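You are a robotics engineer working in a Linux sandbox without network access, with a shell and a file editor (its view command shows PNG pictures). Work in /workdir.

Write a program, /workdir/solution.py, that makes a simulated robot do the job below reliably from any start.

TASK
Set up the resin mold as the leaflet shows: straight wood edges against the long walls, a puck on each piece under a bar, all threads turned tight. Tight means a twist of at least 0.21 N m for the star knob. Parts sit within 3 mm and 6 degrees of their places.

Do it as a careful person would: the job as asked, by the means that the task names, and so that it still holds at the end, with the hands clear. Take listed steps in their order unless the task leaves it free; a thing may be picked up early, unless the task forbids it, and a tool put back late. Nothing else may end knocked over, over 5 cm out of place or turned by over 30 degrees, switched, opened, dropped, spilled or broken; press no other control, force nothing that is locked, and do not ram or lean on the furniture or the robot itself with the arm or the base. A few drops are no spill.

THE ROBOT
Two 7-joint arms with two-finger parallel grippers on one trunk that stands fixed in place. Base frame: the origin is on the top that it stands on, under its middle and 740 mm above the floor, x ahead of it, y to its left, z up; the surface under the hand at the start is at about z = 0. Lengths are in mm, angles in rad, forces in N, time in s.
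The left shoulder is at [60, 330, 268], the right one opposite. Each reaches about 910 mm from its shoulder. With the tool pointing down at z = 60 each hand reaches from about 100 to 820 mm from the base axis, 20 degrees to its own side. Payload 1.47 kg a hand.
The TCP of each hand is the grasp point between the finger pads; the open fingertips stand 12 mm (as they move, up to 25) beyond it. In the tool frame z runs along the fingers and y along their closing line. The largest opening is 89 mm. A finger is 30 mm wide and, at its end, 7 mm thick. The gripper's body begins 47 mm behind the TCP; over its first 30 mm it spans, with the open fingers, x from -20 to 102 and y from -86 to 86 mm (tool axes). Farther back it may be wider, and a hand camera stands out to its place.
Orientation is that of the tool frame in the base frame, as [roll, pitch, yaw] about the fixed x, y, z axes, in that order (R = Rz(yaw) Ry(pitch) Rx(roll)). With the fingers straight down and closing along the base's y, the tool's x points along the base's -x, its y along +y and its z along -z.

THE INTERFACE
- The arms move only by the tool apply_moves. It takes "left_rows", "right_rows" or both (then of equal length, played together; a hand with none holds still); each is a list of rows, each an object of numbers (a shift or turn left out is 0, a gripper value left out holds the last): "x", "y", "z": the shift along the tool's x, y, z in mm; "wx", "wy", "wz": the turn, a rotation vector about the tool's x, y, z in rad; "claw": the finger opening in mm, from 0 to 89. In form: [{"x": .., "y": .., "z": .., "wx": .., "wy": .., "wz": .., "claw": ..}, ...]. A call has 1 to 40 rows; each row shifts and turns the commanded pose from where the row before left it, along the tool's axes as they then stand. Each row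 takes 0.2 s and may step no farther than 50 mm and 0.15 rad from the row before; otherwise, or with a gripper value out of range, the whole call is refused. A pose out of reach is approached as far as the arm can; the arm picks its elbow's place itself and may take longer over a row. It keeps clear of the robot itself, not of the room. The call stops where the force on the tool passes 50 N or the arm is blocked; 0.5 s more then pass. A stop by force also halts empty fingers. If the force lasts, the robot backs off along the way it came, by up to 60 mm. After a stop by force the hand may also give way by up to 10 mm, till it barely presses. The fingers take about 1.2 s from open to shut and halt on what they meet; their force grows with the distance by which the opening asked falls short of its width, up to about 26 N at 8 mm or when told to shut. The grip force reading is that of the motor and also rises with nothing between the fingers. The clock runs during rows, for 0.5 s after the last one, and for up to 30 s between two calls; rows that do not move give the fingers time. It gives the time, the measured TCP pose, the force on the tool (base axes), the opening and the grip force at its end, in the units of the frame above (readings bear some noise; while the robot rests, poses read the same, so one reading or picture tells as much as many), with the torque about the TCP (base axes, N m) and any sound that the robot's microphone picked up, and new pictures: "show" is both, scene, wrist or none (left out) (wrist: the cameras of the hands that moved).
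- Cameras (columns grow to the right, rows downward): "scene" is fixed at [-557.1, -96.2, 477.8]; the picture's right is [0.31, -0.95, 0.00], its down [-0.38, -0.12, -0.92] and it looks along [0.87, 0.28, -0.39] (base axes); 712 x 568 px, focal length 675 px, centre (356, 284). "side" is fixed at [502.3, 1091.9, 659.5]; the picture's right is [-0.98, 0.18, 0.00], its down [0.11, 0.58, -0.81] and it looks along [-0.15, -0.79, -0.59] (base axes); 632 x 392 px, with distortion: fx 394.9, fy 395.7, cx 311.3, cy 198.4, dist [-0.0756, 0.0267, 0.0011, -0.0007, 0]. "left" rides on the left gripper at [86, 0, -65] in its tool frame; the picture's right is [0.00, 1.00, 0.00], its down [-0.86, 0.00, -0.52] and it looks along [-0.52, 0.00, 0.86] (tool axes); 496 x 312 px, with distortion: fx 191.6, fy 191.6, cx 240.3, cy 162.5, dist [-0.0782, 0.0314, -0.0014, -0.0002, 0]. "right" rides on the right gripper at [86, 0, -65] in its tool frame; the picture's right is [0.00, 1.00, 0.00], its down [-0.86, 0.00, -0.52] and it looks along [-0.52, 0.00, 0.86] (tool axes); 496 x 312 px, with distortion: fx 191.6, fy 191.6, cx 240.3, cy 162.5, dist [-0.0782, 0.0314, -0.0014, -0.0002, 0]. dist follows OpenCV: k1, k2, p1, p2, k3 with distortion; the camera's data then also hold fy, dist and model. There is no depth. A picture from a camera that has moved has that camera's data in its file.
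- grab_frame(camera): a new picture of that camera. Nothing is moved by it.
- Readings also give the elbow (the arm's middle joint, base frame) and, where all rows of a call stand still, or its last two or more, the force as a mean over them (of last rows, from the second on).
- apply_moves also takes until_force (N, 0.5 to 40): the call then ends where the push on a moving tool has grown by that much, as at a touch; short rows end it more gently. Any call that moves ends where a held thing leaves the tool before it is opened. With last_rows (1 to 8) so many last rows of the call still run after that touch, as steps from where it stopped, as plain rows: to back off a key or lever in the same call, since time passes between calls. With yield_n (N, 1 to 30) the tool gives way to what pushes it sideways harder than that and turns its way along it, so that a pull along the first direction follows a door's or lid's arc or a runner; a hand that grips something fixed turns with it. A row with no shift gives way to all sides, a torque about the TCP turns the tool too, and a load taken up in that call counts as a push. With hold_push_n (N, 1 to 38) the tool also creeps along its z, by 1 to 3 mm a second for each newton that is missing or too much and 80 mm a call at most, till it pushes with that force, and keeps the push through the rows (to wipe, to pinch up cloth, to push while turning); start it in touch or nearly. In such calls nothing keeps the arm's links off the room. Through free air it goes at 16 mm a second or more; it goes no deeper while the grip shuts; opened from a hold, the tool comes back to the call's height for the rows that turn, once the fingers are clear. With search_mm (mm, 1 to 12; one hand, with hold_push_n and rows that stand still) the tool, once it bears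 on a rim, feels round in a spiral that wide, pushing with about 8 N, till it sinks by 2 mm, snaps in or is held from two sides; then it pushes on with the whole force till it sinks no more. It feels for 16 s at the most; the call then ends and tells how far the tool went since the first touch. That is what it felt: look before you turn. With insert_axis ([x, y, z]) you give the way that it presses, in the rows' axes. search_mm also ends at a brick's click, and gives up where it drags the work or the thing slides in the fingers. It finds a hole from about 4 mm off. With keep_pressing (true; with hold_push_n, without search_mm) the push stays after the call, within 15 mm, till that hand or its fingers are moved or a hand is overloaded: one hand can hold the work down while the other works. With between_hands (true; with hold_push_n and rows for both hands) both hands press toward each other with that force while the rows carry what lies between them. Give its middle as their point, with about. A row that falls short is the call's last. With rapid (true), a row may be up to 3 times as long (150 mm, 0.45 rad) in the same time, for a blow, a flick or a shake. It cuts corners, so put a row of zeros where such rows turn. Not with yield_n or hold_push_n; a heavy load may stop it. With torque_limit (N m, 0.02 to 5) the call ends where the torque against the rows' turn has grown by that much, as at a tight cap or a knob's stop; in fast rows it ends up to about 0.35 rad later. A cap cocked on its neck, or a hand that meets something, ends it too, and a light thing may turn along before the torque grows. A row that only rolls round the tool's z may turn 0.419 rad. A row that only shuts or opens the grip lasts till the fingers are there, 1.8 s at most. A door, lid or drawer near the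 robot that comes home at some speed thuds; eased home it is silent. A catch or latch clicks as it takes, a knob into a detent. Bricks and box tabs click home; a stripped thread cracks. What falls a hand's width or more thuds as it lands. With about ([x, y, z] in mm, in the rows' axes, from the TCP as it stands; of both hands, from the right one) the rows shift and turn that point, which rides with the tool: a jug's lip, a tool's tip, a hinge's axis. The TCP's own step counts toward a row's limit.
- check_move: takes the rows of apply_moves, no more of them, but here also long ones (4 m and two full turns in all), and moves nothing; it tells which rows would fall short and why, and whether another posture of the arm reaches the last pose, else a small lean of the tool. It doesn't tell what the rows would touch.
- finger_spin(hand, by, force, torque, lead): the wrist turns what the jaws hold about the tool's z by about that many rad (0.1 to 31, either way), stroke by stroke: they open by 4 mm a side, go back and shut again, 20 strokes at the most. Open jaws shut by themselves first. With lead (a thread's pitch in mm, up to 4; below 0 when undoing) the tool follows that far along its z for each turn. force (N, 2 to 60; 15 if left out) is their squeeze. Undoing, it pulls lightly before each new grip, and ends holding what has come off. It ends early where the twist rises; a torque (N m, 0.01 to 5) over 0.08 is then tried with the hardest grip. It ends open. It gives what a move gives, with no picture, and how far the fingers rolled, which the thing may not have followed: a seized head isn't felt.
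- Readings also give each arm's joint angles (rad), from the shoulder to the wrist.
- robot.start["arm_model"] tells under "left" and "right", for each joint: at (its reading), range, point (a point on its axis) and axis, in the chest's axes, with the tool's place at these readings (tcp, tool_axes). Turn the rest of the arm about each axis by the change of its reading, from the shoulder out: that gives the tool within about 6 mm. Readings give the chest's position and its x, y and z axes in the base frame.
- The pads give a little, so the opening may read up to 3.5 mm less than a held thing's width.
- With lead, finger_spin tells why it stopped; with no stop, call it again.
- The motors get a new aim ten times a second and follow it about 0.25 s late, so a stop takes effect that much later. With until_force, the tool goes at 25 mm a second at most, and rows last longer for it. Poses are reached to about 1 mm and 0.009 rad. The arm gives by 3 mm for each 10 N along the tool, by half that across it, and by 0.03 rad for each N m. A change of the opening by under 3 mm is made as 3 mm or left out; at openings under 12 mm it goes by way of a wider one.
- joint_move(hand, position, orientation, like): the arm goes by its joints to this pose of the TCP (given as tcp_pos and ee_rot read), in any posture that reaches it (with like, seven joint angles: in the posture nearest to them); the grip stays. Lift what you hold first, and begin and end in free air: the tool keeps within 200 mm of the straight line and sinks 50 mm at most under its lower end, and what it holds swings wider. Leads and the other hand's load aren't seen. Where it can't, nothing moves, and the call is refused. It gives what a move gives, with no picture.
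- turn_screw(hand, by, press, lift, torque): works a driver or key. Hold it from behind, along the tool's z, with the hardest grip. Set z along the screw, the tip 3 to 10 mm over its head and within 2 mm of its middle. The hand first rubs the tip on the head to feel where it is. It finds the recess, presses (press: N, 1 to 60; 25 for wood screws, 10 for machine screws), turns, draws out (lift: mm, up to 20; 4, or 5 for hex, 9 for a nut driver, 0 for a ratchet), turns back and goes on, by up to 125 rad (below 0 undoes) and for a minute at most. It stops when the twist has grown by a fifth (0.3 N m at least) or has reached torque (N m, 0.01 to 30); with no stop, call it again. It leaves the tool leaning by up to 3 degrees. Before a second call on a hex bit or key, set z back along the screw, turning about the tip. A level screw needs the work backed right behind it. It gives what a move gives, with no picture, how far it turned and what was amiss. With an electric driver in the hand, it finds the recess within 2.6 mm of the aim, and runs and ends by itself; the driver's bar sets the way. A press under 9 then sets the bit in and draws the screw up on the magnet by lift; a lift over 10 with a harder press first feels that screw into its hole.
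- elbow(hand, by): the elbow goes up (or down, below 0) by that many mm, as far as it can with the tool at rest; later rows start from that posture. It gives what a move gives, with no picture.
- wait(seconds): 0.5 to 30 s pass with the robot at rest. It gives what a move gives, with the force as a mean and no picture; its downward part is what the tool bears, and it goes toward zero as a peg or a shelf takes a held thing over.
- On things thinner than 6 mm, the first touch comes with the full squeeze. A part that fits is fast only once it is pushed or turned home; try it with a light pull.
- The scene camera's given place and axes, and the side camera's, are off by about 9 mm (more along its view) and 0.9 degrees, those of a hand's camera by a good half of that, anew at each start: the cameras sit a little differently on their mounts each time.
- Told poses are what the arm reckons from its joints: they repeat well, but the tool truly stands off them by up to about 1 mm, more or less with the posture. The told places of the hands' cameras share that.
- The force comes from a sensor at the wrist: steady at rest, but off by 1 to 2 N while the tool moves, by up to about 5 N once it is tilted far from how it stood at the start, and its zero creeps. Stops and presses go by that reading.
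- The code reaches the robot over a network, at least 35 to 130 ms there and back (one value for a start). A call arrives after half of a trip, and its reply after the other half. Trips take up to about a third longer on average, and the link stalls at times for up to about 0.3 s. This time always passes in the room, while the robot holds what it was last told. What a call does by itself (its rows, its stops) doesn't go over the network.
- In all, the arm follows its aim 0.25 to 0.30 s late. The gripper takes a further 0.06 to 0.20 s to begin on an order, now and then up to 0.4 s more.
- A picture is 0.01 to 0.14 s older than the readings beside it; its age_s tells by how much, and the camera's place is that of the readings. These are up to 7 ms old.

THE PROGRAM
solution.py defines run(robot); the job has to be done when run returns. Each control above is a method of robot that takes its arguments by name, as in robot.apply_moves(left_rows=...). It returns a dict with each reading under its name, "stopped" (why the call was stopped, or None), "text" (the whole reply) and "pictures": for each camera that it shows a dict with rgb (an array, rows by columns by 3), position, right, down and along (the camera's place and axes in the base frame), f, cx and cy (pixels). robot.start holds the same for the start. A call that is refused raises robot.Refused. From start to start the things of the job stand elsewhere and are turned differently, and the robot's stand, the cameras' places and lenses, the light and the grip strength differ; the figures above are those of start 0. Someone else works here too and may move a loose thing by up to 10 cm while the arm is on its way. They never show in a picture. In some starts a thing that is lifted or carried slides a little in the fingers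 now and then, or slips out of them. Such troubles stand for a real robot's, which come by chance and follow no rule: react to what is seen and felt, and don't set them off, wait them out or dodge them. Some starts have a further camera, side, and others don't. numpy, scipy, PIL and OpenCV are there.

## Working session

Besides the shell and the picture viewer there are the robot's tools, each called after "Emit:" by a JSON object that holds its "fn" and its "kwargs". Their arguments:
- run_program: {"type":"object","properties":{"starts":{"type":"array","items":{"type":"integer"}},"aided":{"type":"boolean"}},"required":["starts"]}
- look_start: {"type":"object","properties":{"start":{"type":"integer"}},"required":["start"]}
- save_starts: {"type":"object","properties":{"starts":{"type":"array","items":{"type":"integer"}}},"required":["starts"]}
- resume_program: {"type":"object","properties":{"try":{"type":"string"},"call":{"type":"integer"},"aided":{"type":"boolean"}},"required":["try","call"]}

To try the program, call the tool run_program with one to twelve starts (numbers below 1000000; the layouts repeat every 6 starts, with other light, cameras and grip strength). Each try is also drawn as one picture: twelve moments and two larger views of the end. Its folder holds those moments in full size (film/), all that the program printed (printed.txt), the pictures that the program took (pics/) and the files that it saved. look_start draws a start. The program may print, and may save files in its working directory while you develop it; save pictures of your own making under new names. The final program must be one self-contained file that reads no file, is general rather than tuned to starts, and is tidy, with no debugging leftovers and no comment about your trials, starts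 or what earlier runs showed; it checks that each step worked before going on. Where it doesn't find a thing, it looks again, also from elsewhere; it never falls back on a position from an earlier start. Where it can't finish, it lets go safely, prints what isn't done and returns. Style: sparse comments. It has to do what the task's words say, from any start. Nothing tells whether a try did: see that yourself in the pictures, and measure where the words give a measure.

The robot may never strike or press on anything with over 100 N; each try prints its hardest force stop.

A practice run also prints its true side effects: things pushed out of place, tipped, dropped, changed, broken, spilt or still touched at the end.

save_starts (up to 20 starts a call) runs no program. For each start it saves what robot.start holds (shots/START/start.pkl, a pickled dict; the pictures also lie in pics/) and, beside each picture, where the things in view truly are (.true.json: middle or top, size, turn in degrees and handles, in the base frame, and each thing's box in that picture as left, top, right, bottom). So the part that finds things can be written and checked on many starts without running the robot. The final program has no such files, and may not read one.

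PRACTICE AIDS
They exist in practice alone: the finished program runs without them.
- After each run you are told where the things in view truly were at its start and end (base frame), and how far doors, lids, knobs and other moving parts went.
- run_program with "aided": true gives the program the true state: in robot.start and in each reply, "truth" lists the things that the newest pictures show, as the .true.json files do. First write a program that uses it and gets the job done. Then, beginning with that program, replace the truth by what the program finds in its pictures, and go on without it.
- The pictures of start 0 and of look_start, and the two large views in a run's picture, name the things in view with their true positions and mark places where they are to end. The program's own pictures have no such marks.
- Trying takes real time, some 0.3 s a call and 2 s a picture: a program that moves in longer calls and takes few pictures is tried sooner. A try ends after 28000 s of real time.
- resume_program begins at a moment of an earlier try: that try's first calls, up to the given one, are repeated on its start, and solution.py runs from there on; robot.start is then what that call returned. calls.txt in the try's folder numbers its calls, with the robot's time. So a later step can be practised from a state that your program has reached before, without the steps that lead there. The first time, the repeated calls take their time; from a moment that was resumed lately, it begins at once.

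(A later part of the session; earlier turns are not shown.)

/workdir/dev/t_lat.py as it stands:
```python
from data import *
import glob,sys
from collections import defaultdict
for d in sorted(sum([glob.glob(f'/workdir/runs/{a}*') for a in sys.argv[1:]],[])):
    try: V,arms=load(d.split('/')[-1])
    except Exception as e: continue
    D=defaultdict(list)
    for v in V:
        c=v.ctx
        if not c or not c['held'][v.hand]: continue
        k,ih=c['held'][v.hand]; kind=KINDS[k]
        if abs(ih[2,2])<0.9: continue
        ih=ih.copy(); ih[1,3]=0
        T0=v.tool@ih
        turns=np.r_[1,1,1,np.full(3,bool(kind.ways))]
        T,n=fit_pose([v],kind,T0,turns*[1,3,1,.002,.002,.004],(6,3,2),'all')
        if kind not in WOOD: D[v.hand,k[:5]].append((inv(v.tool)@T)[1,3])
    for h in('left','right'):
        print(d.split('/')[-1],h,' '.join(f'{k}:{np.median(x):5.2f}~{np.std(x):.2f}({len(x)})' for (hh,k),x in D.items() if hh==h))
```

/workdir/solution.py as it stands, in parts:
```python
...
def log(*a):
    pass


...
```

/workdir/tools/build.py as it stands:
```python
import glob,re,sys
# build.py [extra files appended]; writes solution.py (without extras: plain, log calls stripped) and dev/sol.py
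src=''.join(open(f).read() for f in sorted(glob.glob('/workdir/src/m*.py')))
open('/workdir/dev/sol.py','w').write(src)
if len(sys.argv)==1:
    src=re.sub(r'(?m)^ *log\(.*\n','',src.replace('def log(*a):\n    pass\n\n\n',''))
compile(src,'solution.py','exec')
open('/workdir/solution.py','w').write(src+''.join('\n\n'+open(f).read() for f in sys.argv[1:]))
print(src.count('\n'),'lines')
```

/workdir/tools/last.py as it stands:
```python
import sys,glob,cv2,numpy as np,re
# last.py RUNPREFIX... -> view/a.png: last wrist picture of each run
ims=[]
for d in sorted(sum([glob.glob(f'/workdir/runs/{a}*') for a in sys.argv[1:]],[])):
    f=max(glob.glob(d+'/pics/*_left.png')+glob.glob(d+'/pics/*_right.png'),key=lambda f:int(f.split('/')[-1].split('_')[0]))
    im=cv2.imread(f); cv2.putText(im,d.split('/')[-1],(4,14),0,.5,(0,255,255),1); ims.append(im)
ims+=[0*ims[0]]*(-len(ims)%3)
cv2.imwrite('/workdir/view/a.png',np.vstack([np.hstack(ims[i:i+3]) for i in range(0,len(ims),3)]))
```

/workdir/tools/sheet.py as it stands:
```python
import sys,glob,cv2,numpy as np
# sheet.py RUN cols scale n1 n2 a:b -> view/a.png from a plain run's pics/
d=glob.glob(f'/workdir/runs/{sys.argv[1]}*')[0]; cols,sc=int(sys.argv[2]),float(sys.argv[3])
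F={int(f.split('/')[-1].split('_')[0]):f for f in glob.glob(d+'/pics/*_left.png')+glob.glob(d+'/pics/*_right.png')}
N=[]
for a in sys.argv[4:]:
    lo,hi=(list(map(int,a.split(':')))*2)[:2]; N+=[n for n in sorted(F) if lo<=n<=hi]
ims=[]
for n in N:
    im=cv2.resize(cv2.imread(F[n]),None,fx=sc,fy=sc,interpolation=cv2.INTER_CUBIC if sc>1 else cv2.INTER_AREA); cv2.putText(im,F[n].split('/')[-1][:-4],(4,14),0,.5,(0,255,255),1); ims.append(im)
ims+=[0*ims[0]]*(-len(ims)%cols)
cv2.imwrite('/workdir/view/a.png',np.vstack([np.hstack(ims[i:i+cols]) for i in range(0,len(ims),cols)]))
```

```bash
cd /workdir; python tools/chk.py <<'E'
85 386 145 -138.4 L 340 196 -138 431 95 42 C 386 145 -138 301 71 -138 469 220 -138 W 318 136 -139 403 211 -138 M 368 81 42 452 155 42 P 317 139 370 79 453 153 401 212 B 428 183 41 344 108 41
68 371 217 -137.4 L 325 268 -138 416 167 43 C 453 293 42 370 217 43 288 140 -138 W 303 206 -138 386 282 -138 M 436 227 43 354 151 43 P 302 209 440 225 357 149 384 285 B 412 254 43 330 179 -138
72 387 200 -128.3 L 440 158 52 333 243 -128 C 457 288 -128 387 200 -129 317 112 -128 W 393 268 -128 322 179 -129 M 380 132 52 451 221 52 P 321 182 384 132 454 220 391 269 B 353 155 52 422 243 52
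73 384 144 -139 L 340 195 -139 429 92 41 C 385 143 -139 469 218 -139 300 70 41 W 317 135 -139 402 209 -139 M 366 78 41 450 152 41 P 317 139 369 76 453 150 401 210 B 427 180 41 343 106 -139
E
grep -h "fingers \|misfit\|trouble" runs/033_*/log.txt; python tools/stats.py 033; cd dev; python t_lat.py 033; grep -h -A14 " puck .*slot" ../runs/033_start73/log.txt | grep "puck\|left at\|held"
```

```text
85 slots 15 frame -138.4 L 0.9/0 C 1.3/0 W 1.2/1 M 1.6/0 P 1.6/0 B 0.8/1
68 slots 15 frame -137.4 L 1.0/1 C 1.3/1 W 1.6/1 M 1.6/0 P 1.3/0 B 0.9/1
72 slots 15 frame -128.3 L 1.1/0 C 0.6/1 W 1.1/1 M 1.9/0 P 1.2/0 B 1.3/0
73 slots 15 frame -139.0 L 0.8/0 C 1.4/0 W 0.6/0 M 1.0/0 P 2.2/0 B 1.8/0
c39 p17 fingers left 0.40
c39 p17 fingers right 1.10
c38 p17 fingers left 0.20
c38 p17 fingers right 1.85
c368 p91 trouble the puck is not where it was
c33 p14 fingers left 0.20
c33 p14 fingers right -0.60
c328 p86 trouble the puck is not where it was
c38 p15 fingers left -0.05
c38 p15 fingers right 1.30
c238 p63 trouble the maple piece is not where it was
long wall 8 tries [(1, 5), (2, 2), (7, 1)] left [-0.5  0.3  1.8] z [-1.1 -0.2  0.9] x [-0.7  0.   0.4] y [-0.2  0.   0.3] yaw 4.0 n 0.0
cross wall 12 tries [(1, 12)] left [-0.6  0.1  3. ] z [-1.5 -0.8 -0.4] x [0. 0. 0.] y [-0.6 -0.2  0.5] yaw 11.0 n 0.0
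walnut 16 tries [(1, 16)] left [-0.3  0.3  2.4] z [-1.2  0.8  3. ] x [-1.2 -0.1  1.5] y [-1.   8.7 18.4] yaw 10.0 n 0.0
maple 16 tries [(1, 16)] left [0.1 0.6 2.7] z [-0.9  0.8  1.7] x [-3.7 -0.4  0.8] y [-0.6  8.8 18.5] yaw 8.0 n 0.0
puck 16 tries [(1, 16)] left [-0.5  0.   2.6] z [-1.2 -0.1  0.4] x [-1.1 -0.2  0.2] y [-0.6  0.2  1.2] yaw 0.0 n 0.0
clamp bar 8 tries [(1, 8)] left [-0.1  0.1  2.8] z [-0.7  0.2  2.1] x [-0.8  0.2  0.6] y [-0.4  0.   0.6] yaw 4.0 n 0.0
star knob 16 tries [(1, 14), (5, 1), (3, 1)] left [-1.1 -0.4  1.9] z [-0.3  0.6  1.3] x [-0.8 -0.1  0.9] y [-1.  -0.1  0.8] yaw 0.0 n 0.0
033_start68 left long : 0.14~0.03(10) cross: 0.32~0.11(6) puck: 0.04~0.38(8) clamp: 0.08~0.01(4) star : 0.10~0.07(8)
033_start68 right star : 0.17~0.02(4)
033_start72 left long : 0.03~0.05(4) cross: 0.13~0.12(6) puck: 0.07~0.13(6) star : 0.10~0.03(4)
033_start72 right clamp: 0.15~0.06(4) star : 0.16~0.07(4)
033_start73 left long :-0.00~0.17(4) cross:-0.01~0.07(6) puck:-0.18~0.07(7) clamp:-0.05~0.13(4) star :-0.00~0.03(2)
033_start73 right puck: 0.05~0.08(2) star : 0.12~0.07(8)
033_start85 left long :-0.16~0.05(6) cross:-0.25~0.03(6) puck:-0.21~0.17(7) clamp:-0.07~0.02(4) star :-0.17~0.00(2)
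033_start85 right puck:-0.22~0.03(2) star :-0.07~0.03(6)
c273 p74 puck right [253 -223] -> [317 137] slot 1.00 2.60 2.40 [0.31 -0.21 0.31 2.9 -0.07 0.67 2.77] [0.84 0.39 0.15 2.05 0.32 0.66 -1.56]
c285 p77 held [-0.3 0.0 0.0|-0 0 0] 11 [-0.6 -0.1 1.6|-0 0 0] 16
c288 p78 held [-0.2 0.1 0.0|0 -0 -0] 15 [-0.4 -0.1 1.4|0 -0 -0] 14
c293 p79 left at [-1.1 0.3 0.0|0 0 0] 0 [1 1]
c293 p79 puck left [329 -229] -> [453 152] slot 1.00 2.20 2.30 [1.13 0.63 0.02 1.83 -0.35 0.5 0.92] [0.28 0.05 0.14 2.6 0.38 0.28 -0.79]
c311 p82 held [-0.4 0.0 0.1|-0 -0 0] 15 [-0.7 0.0 0.1|-0 -0 0] 15
c314 p83 held [-0.1 0.0 0.0|0 0 0] 14 [-0.1 0.1 0.1|0 0 0] 14
c319 p84 left at [-0.2 1.2 0.0|0 0 0] 0 [1 1]
c319 p84 puck left [114 -188] -> [369 78] slot 0.00 2.80 2.60 [1.35 0.48 0.12 2.03 -0.09 0.64 0.48] [0.69 0.06 -0.01 2.5 0 0.58 -0.17]
c328 p86 trouble the puck is not where it was
c337 p89 traces puck [114.5 -188.2] 29
c339 p90 traces puck [183.9 -252] 24
c341 p91 traces puck [185.1 -252.5] 26
c341 p91 found puck [185.6 -252.9 8] [0 0 1] 3.05 [0.98 0.02 0.16]
c341 p91 puck left [186 -253] -> [368 79] slot 0.00 2.10 2.70 [1.46 0.68 -0.11 1.68 0.1 0.78 1.21] [0.68 0.05 0.01 2.51 -0 0.58 -0.17]
c354 p94 held [0.2 0.0 -0.1|-0 0 -0] 11 [0.7 0.1 0.3|-0 0 -0] 12
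c357 p95 held [0.0 0.0 -0.0|-0 -0 0] 12 [-0.6 0.0 -1.5|-0 -0 0] 14
c363 p96 left at [-0.3 0.5 0.0|0 0 0] 0 [1 1]
c363 p96 puck left [136 -280] -> [190 40] spot 3.70 4.40 1.50 [1.26 0.67 0.08 1.73 0.45 0.69 1.51] [1.26 0.17 -0.03 2.45 -0.14 0.86 -0.23] [0 0 1] [0 0 1] [-0.34 0 -0.94] [15.63 0 31.78]
c376 p99 held [-0.5 -0.1 0.3|0 0 -0] 12 [-1.4 0.0 0.3|0 0 -0] 20
c382 p100 puck left [191 41] -> [401 212] slot 0.00 2.00 2.90 [1.19 -0.04 -0.05 2.8 -0.01 0.39 -0.42] [0.41 -0.05 -0.07 2.63 -0.01 0.56 -0.51]
c394 p103 held [-0.4 0.0 0.1|0 -0 0] 14 [-1.3 -0.0 -0.4|0 -0 0] 14
c397 p104 held [-0.1 0.0 0.0|0 -0 -0] 13 [-0.5 0.0 -0.3|0 -0 -0] 14
c402 p105 left at [-0.1 0.1 0.0|0 0 -0] 0 [1 1]
c414 p108 held [0.8 0.0 0.0|0 0 -2] 139 [0.9 0.0 0.2|0 -0 -2] 140
```

```bash
cd /workdir; python tools/build.py; cp solution.py final_v2.py; grep -c "log(" solution.py; awk 'length>120' solution.py | wc -l; nproc; free -m
```

```text
2108 lines
1
0
2
               total        used        free      shared  buff/cache   available
Mem:            3984         397        2451          13        1376        3587
Swap:              0           0           0
```

Emit:
{"fn": "run_program", "kwargs": {"starts": [86,87,88,89,90,91]}}

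```text
start 86: the program ran to its end; ended at 1376 s after 590 calls; force stops 0; side effects: none; picture: runs/034_start86/film.png
truly, at the start (base frame, mm): mold base middle [371.0, 217.0, 40.0], turned -137.0 degrees; long wall middle [525.0, 508.0, 20.0], turned -150.0 degrees; long wall middle [598.0, 484.0, 20.0], turned -134.0 degrees; cross wall middle [554.0, 381.0, 20.0], turned -46.0 degrees; cross wall middle [629.0, 331.0, 20.0], turned -54.0 degrees; cross wall middle [706.0, 505.0, 20.0], turned -49.0 degrees; walnut piece middle [137.0, 189.0, 12.0], turned -133.0 degrees; red puck middle [297.0, -109.0, 8.0], turned -169.0 degrees; walnut piece middle [33.0, 186.0, 12.0], turned -120.0 degrees; red puck middle [106.0, -127.0, 8.0], turned -166.0 degrees; maple piece middle [187.0, 61.0, 12.0], turned -134.0 degrees; red puck middle [272.0, -153.0, 8.0], turned -133.0 degrees; maple piece middle [83.0, -69.0, 12.0], turned -132.0 degrees; red puck middle [189.0, -144.0, 8.0], turned -160.0 degrees; clamp bar middle [247.0, -8.0, 5.0], turned -47.0 degrees; clamp bar middle [273.0, -42.0, 5.0], turned -45.0 degrees
truly, at the end (base frame, mm): mold base middle [370.0, 218.0, 40.0], turned -137.0 degrees; long wall middle [322.0, 268.0, 35.0], turned -137.0 degrees; long wall middle [416.0, 169.0, 35.0], turned 43.0 degrees; cross wall middle [452.0, 295.0, 35.0], turned 43.0 degrees; cross wall middle [370.0, 218.0, 35.0], turned 44.0 degrees; cross wall middle [288.0, 141.0, 35.0], turned -137.0 degrees; walnut piece middle [303.0, 208.0, 27.0], turned -137.0 degrees; red puck middle [382.0, 287.0, 47.0], turned -6.0 degrees; walnut piece middle [384.0, 283.0, 27.0], turned -137.0 degrees; red puck middle [356.0, 150.0,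 47.0], turned 147.0 degrees; maple piece middle [436.0, 229.0, 27.0], turned 43.0 degrees; red puck middle [301.0, 210.0, 47.0], turned 90.0 degrees; maple piece middle [353.0, 152.0, 27.0], turned 43.0 degrees; red puck middle [437.0, 227.0, 47.0], turned -146.0 degrees; clamp bar middle [410.0, 255.0, 60.0], turned 43.0 degrees; clamp bar middle [328.0, 180.0, 60.0], turned 43.0 degrees
The mold is set up.

start 87: the program ran to its end; ended at 1226 s after 552 calls; force stops 0; side effects: none; picture: runs/034_start87/film.png
truly, at the start (base frame, mm): mold base middle [440.0, -156.0, 40.0], turned -40.0 degrees; long wall middle [119.0, -5.0, 20.0], turned -50.0 degrees; long wall middle [159.0, 48.0, 20.0], turned -49.0 degrees; cross wall middle [271.0, 5.0, 20.0], turned 45.0 degrees; cross wall middle [267.0, 59.0, 20.0], turned 42.0 degrees; cross wall middle [159.0, 116.0, 20.0], turned 50.0 degrees; walnut piece middle [432.0, -466.0, 12.0], turned -46.0 degrees; red puck middle [804.0, -346.0, 8.0], turned -61.0 degrees; walnut piece middle [616.0, -542.0, 12.0], turned -7.0 degrees; red puck middle [785.0, -500.0, 8.0], turned -17.0 degrees; maple piece middle [563.0, -375.0, 12.0], turned -45.0 degrees; red puck middle [730.0, -431.0, 8.0], turned -10.0 degrees; maple piece middle [664.0, -462.0, 12.0], turned -49.0 degrees; red puck middle [868.0, -420.0, 8.0], turned -33.0 degrees; clamp bar middle [647.0, -344.0, 5.0], turned 35.0 degrees; clamp bar middle [691.0, -285.0, 5.0], turned 48.0 degrees
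truly, at the end (base frame, mm): mold base middle [439.0, -155.0, 40.0], turned -41.0 degrees; long wall middle [395.0, -207.0, 35.0], turned -41.0 degrees; long wall middle [484.0, -104.0, 35.0], turned 140.0 degrees; cross wall middle [525.0, -228.0, 35.0], turned -41.0 degrees; cross wall middle [439.0, -155.0, 35.0], turned -41.0 degrees; cross wall middle [354.0, -83.0, 35.0], turned 139.0 degrees; walnut piece middle [372.0, -148.0, 27.0], turned -41.0 degrees; red puck middle [509.0, -161.0, 47.0], turned -11.0 degrees; walnut piece middle [458.0, -221.0, 27.0], turned -41.0 degrees; red puck middle [455.0, -222.0, 47.0], turned -148.0 degrees; maple piece middle [421.0, -91.0, 27.0], turned 140.0 degrees; red puck middle [423.0, -89.0, 47.0], turned 39.0 degrees; maple piece middle [507.0, -164.0, 27.0], turned 140.0 degrees; red puck middle [370.0, -150.0, 47.0], turned -164.0 degrees; clamp bar middle [397.0, -119.0, 60.0], turned 139.0 degrees; clamp bar middle [481.0, -192.0, 60.0], turned 140.0 degrees
The mold is set up.

start 88: the program ran to its end; ended at 1473 s after 688 calls; force stops 0; side effects: none; picture: runs/034_start88/film.png
truly, at the start (base frame, mm): mold base middle [374.0, 197.0, 40.0], turned -134.0 degrees; long wall middle [498.0, 518.0, 20.0], turned -154.0 degrees; long wall middle [590.0, 477.0, 20.0], turned -133.0 degrees; cross wall middle [556.0, 374.0, 20.0], turned -43.0 degrees; cross wall middle [655.0, 332.0, 20.0], turned -60.0 degrees; cross wall middle [744.0, 455.0, 20.0], turned -61.0 degrees; walnut piece middle [143.0, 178.0, 12.0], turned -155.0 degrees; red puck middle [203.0, -180.0, 8.0], turned -119.0 degrees; walnut piece middle [24.0, 116.0, 12.0], turned -137.0 degrees; red puck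 middle [26.0, -94.0, 8.0], turned -157.0 degrees; maple piece middle [213.0, 59.0, 12.0], turned -134.0 degrees; red puck middle [324.0, -125.0, 8.0], turned -111.0 degrees; maple piece middle [101.0, -29.0, 12.0], turned -133.0 degrees; red puck middle [77.0, -146.0, 8.0], turned -106.0 degrees; clamp bar middle [229.0, -12.0, 5.0], turned -36.0 degrees; clamp bar middle [280.0, -64.0, 5.0], turned -44.0 degrees
truly, at the end (base frame, mm): mold base middle [373.0, 197.0, 40.0], turned -134.0 degrees; long wall middle [324.0, 245.0, 35.0], turned -134.0 degrees; long wall middle [422.0, 150.0, 35.0], turned 47.0 degrees; cross wall middle [450.0, 279.0, 35.0], turned -134.0 degrees; cross wall middle [373.0, 197.0, 35.0], turned -134.0 degrees; cross wall middle [295.0, 117.0, 35.0], turned -134.0 degrees; walnut piece middle [307.0, 182.0, 27.0], turned -134.0 degrees; red puck middle [441.0, 210.0, 47.0], turned -72.0 degrees; walnut piece middle [385.0, 264.0, 27.0], turned -134.0 degrees; red puck middle [305.0, 185.0, 47.0], turned -171.0 degrees; maple piece middle [438.0, 212.0, 27.0], turned 47.0 degrees; red puck middle [384.0, 265.0, 47.0], turned -45.0 degrees; maple piece middle [361.0, 130.0, 27.0], turned 47.0 degrees; red puck middle [364.0, 128.0, 47.0], turned -150.0 degrees; clamp bar middle [411.0, 238.0, 60.0], turned 46.0 degrees; clamp bar middle [334.0, 156.0, 60.0], turned -134.0 degrees
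Trying again: the puck is not where it was
The mold is set up.

start 89: the program ran to its end; ended at 1236 s after 564 calls; force stops 0; side effects: none; picture: runs/034_start89/film.png
truly, at the start (base frame, mm): mold base middle [380.0, 162.0, 40.0], turned -133.0 degrees; long wall middle [518.0, 485.0, 20.0], turned -118.0 degrees; long wall middle [581.0, 412.0, 20.0], turned -137.0 degrees; cross wall middle [567.0, 301.0, 20.0], turned -37.0 degrees; cross wall middle [579.0, 166.0, 20.0], turned -57.0 degrees; cross wall middle [694.0, 309.0, 20.0], turned -62.0 degrees; walnut piece middle [81.0, 147.0, 12.0], turned -117.0 degrees; red puck middle [161.0, -155.0, 8.0], turned -140.0 degrees; walnut piece middle [146.0, 39.0, 12.0], turned -147.0 degrees; red puck middle [96.0, -212.0, 8.0], turned -113.0 degrees; maple piece middle [224.0, 13.0, 12.0], turned -142.0 degrees; red puck middle [263.0, -261.0, 8.0], turned -102.0 degrees; maple piece middle [77.0, -117.0, 12.0], turned -120.0 degrees; red puck middle [206.0, -283.0, 8.0], turned -113.0 degrees; clamp bar middle [242.0, -68.0, 5.0], turned -37.0 degrees; clamp bar middle [346.0, -83.0, 5.0], turned -50.0 degrees
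truly, at the end (base frame, mm): mold base middle [380.0, 164.0, 40.0], turned -133.0 degrees; long wall middle [430.0, 118.0, 35.0], turned 48.0 degrees; long wall middle [329.0, 209.0, 35.0], turned -133.0 degrees; cross wall middle [380.0, 163.0, 35.0], turned -132.0 degrees; cross wall middle [456.0, 247.0, 35.0], turned -132.0 degrees; cross wall middle [305.0, 80.0, 35.0], turned -132.0 degrees; walnut piece middle [314.0, 147.0, 27.0], turned -133.0 degrees; red puck middle [373.0, 95.0, 47.0], turned 178.0 degrees; walnut piece middle [390.0, 230.0, 27.0], turned -133.0 degrees; red puck middle [313.0, 151.0, 47.0], turned 90.0 degrees; maple piece middle [444.0, 179.0, 27.0], turned 48.0 degrees; red puck middle [448.0, 177.0, 47.0], turned -114.0 degrees; maple piece middle [369.0, 96.0, 27.0], turned 48.0 degrees; red puck middle [388.0, 231.0, 47.0], turned -126.0 degrees; clamp bar middle [418.0, 204.0, 60.0], turned -132.0 degrees; clamp bar middle [343.0, 122.0, 60.0], turned 48.0 degrees
The mold is set up.

start 90: the program ran to its end; ended at 1758 s after 837 calls; force stops 0; side effects: none; picture: runs/034_start90/film.png
truly, at the start (base frame, mm): mold base middle [388.0, 201.0, 40.0], turned -129.0 degrees; long wall middle [524.0, 534.0, 20.0], turned -112.0 degrees; long wall middle [573.0, 452.0, 20.0], turned -135.0 degrees; cross wall middle [576.0, 360.0, 20.0], turned -60.0 degrees; cross wall middle [615.0, 318.0, 20.0], turned -57.0 degrees; cross wall middle [772.0, 396.0, 20.0], turned -14.0 degrees; walnut piece middle [139.0, 281.0, 12.0], turned -133.0 degrees; red puck middle [289.0, -127.0, 8.0], turned -123.0 degrees; walnut piece middle [80.0, 147.0, 12.0], turned -121.0 degrees; red puck middle [46.0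, -141.0, 8.0], turned -111.0 degrees; maple piece middle [186.0, 60.0, 12.0], turned -142.0 degrees; red puck middle [228.0, -180.0, 8.0], turned -121.0 degrees; maple piece middle [89.0, -43.0, 12.0], turned -138.0 degrees; red puck middle [306.0, -202.0, 8.0], turned -142.0 degrees; clamp bar middle [237.0, -8.0, 5.0], turned -51.0 degrees; clamp bar middle [273.0, -42.0, 5.0], turned -45.0 degrees
truly, at the end (base frame, mm): mold base middle [388.0, 200.0, 40.0], turned -129.0 degrees; long wall middle [334.0, 242.0, 35.0], turned -129.0 degrees; long wall middle [441.0, 157.0, 35.0], turned 52.0 degrees; cross wall middle [458.0, 287.0, 35.0], turned -128.0 degrees; cross wall middle [388.0, 200.0, 35.0], turned -129.0 degrees; cross wall middle [317.0, 112.0, 35.0], turned -129.0 degrees; walnut piece middle [394.0, 266.0, 27.0], turned -129.0 degrees; red puck middle [322.0, 182.0, 47.0], turned 139.0 degrees; walnut piece middle [323.0, 179.0, 27.0], turned -129.0 degrees; red puck middle [385.0, 130.0, 47.0], turned 1.0 degrees; maple piece middle [381.0, 132.0, 27.0], turned 51.0 degrees; red puck middle [454.0, 218.0, 47.0], turned -159.0 degrees; maple piece middle [451.0, 220.0, 27.0], turned 52.0 degrees; red puck middle [392.0, 268.0, 47.0], turned -62.0 degrees; clamp bar middle [353.0, 156.0, 60.0], turned 52.0 degrees; clamp bar middle [423.0, 243.0, 60.0], turned 52.0 degrees
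Trying again: the long wall slipped out
Trying again: the long wall slipped out
Trying again: the long wall lies the other way round
Trying again: the long wall slipped out
Trying again: the right arm cannot go on: it found no way there; nothing moved
Trying again: the puck slipped out
The mold is set up.

start 91: the program ran to its end; ended at 1462 s after 662 calls; force stops 0; side effects: none; picture: runs/034_start91/film.png
truly, at the start (base frame, mm): mold base middle [384.0, 144.0, 40.0], turned -139.0 degrees; long wall middle [470.0, 461.0, 20.0], turned -103.0 degrees; long wall middle [576.0, 396.0, 20.0], turned -131.0 degrees; cross wall middle [567.0, 288.0, 20.0], turned -31.0 degrees; cross wall middle [611.0, 233.0, 20.0], turned -38.0 degrees; cross wall middle [765.0, 348.0, 20.0], turned -21.0 degrees; walnut piece middle [92.0, 153.0, 12.0], turned -150.0 degrees; red puck middle [253.0, -223.0, 8.0], turned -141.0 degrees; walnut piece middle [143.0, 53.0, 12.0], turned -167.0 degrees; red puck middle [114.0, -189.0, 8.0], turned -150.0 degrees; maple piece middle [200.0, -10.0, 12.0], turned -134.0 degrees; red puck middle [328.0, -230.0, 8.0], turned -121.0 degrees; maple piece middle [69.0, -112.0, 12.0], turned -131.0 degrees; red puck middle [136.0, -280.0, 8.0], turned -151.0 degrees; clamp bar middle [227.0, -69.0, 5.0], turned -45.0 degrees; clamp bar middle [262.0, -118.0, 5.0], turned -47.0 degrees
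truly, at the end (base frame, mm): mold base middle [384.0, 145.0, 40.0], turned -138.0 degrees; long wall middle [338.0, 196.0, 35.0], turned -138.0 degrees; long wall middle [429.0, 94.0, 35.0], turned 42.0 degrees; cross wall middle [384.0, 145.0, 35.0], turned -139.0 degrees; cross wall middle [467.0, 220.0, 35.0], turned -139.0 degrees; cross wall middle [299.0, 71.0, 35.0], turned 42.0 degrees; walnut piece middle [316.0, 135.0, 27.0], turned -139.0 degrees; red puck middle [314.0, 138.0, 47.0], turned 110.0 degrees; walnut piece middle [400.0, 211.0, 27.0], turned -138.0 degrees; red puck middle [368.0, 78.0, 47.0], turned -139.0 degrees; maple piece middle [365.0, 80.0, 27.0], turned 41.0 degrees; red puck middle [452.0, 152.0, 47.0], turned -139.0 degrees; maple piece middle [450.0, 154.0, 27.0], turned 42.0 degrees; red puck middle [398.0, 212.0, 47.0], turned 130.0 degrees; clamp bar middle [426.0, 182.0, 60.0], turned 42.0 degrees; clamp bar middle [342.0, 108.0, 60.0], turned 42.0 degrees
Trying again: the long wall slipped out
Trying again: the long wall was not gripped
The mold is set up.
```

```bash
cd /workdir; python tools/chk.py <<'E'
86 370 218 -137 L 322 268 -137 416 169 43 C 452 295 43 370 218 44 288 141 -137 W 303 208 -137 384 283 -137 M 436 229 43 353 152 43 P 382 287 356 150 301 210 437 227 B 410 255 43 328 180 43
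87 439 -155 -40.6 L 395 -207 -41 484 -104 140 C 525 -228 -41 439 -155 -41 354 -83 139 W 372 -148 -41 458 -221 -41 M 421 -91 140 507 -164 140 P 509 -161 455 -222 423 -89 370 -150 B 397 -119 139 481 -192 140
88 373 197 -133.8 L 324 245 -134 422 150 47 C 450 279 -134 373 197 -134 295 117 -134 W 307 182 -134 385 264 -134 M 438 212 47 361 130 47 P 441 210 305 185 384 265 364 128 B 411 238 46 334 156 -134
89 380 164 -132.5 L 430 118 48 329 209 -133 C 380 163 -132 456 247 -132 305 80 -132 W 314 147 -133 390 230 -133 M 444 179 48 369 96 48 P 373 95 313 151 448 177 388 231 B 418 204 -132 343 122 48
90 388 200 -128.6 L 334 242 -129 441 157 52 C 458 287 -128 388 200 -129 317 112 -129 W 394 266 -129 323 179 -129 M 381 132 51 451 220 52 P 322 182 385 130 454 218 392 268 B 353 156 52 423 243 52
91 384 145 -138.4 L 338 196 -138 429 94 42 C 384 145 -139 467 220 -139 299 71 42 W 316 135 -139 400 211 -138 M 365 80 41 450 154 42 P 314 138 368 78 452 152 398 212 B 426 182 42 342 108 42
E
python tools/last.py 034
```

```text
86 slots 15 frame -137.0 L 1.6/0 C 0.6/1 W 1.5/0 M 1.7/0 P 2.3/0 B 1.5/0
87 slots 15 frame -40.6 L 1.0/1 C 1.0/0 W 1.4/0 M 1.5/1 P 1.5/0 B 0.8/1
88 slots 15 frame -133.8 L 0.9/1 C 1.3/0 W 0.7/0 M 1.0/1 P 1.3/0 B 1.0/0
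89 slots 15 frame -132.5 L 1.3/0 C 1.6/0 W 1.2/0 M 1.8/0 P 1.5/0 B 1.3/0
90 slots 15 frame -128.6 L 1.0/1 C 1.2/1 W 1.2/0 M 1.6/1 P 1.4/0 B 0.8/1
91 slots 15 frame -138.4 L 0.9/0 C 1.3/1 W 1.5/1 M 2.0/1 P 1.6/0 B 0.2/0
```

View /workdir/view/a.png

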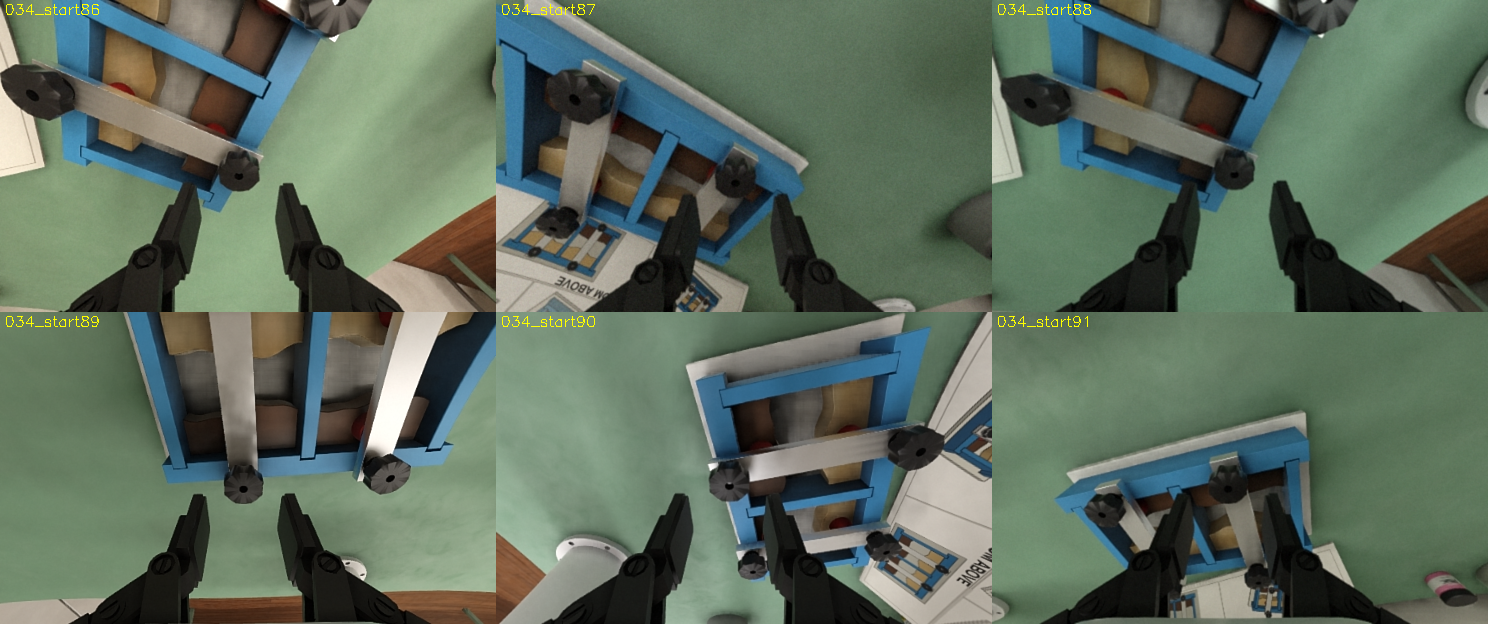

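```bash
cd /workdir; ls runs/034_start90/pics | grep png | tr '\n' ' ' | sed 's/.png//g' | cut -c1-900; python tools/sheet.py 034_start90 5 0.6 58:230; grep -v "apply_moves$\|joint_move$\|check_move$\|finger_spin$" runs/034_start90/calls.txt | head
```

```text
000_left 000_right 000_scene 000_side 009_left 013_left 017_left 020_left 023_left 025_left 028_left 034_right 037_right 039_right 042_right 045_left 048_left 051_right 055_right 058_right 060_right 063_left 067_left 076_left 078_left 080_left 083_left 085_left 088_left 092_left 100_left 102_left 105_left 107_left 109_left 112_left 116_left 122_left 129_left 133_left 138_left 150_left 156_left 160_left 164_left 166_left 168_left 173_left 179_left 182_left 188_left 191_left 196_left 204_left 206_left 209_left 211_left 213_left 215_left 219_left 225_left 228_left 233_left 237_left 241_left 246_left 249_left 255_left 258_left 262_left 268_left 271_left 277_left 281_left 285_left 291_left 294_left 301_left 306_right 310_right 323_right 329_right 336_right 338_right 341_right 345_right 351_right 355_right 360_right 363_right 370_right 375_right 386_right 390_right 393_right 396_left 402_left 
```

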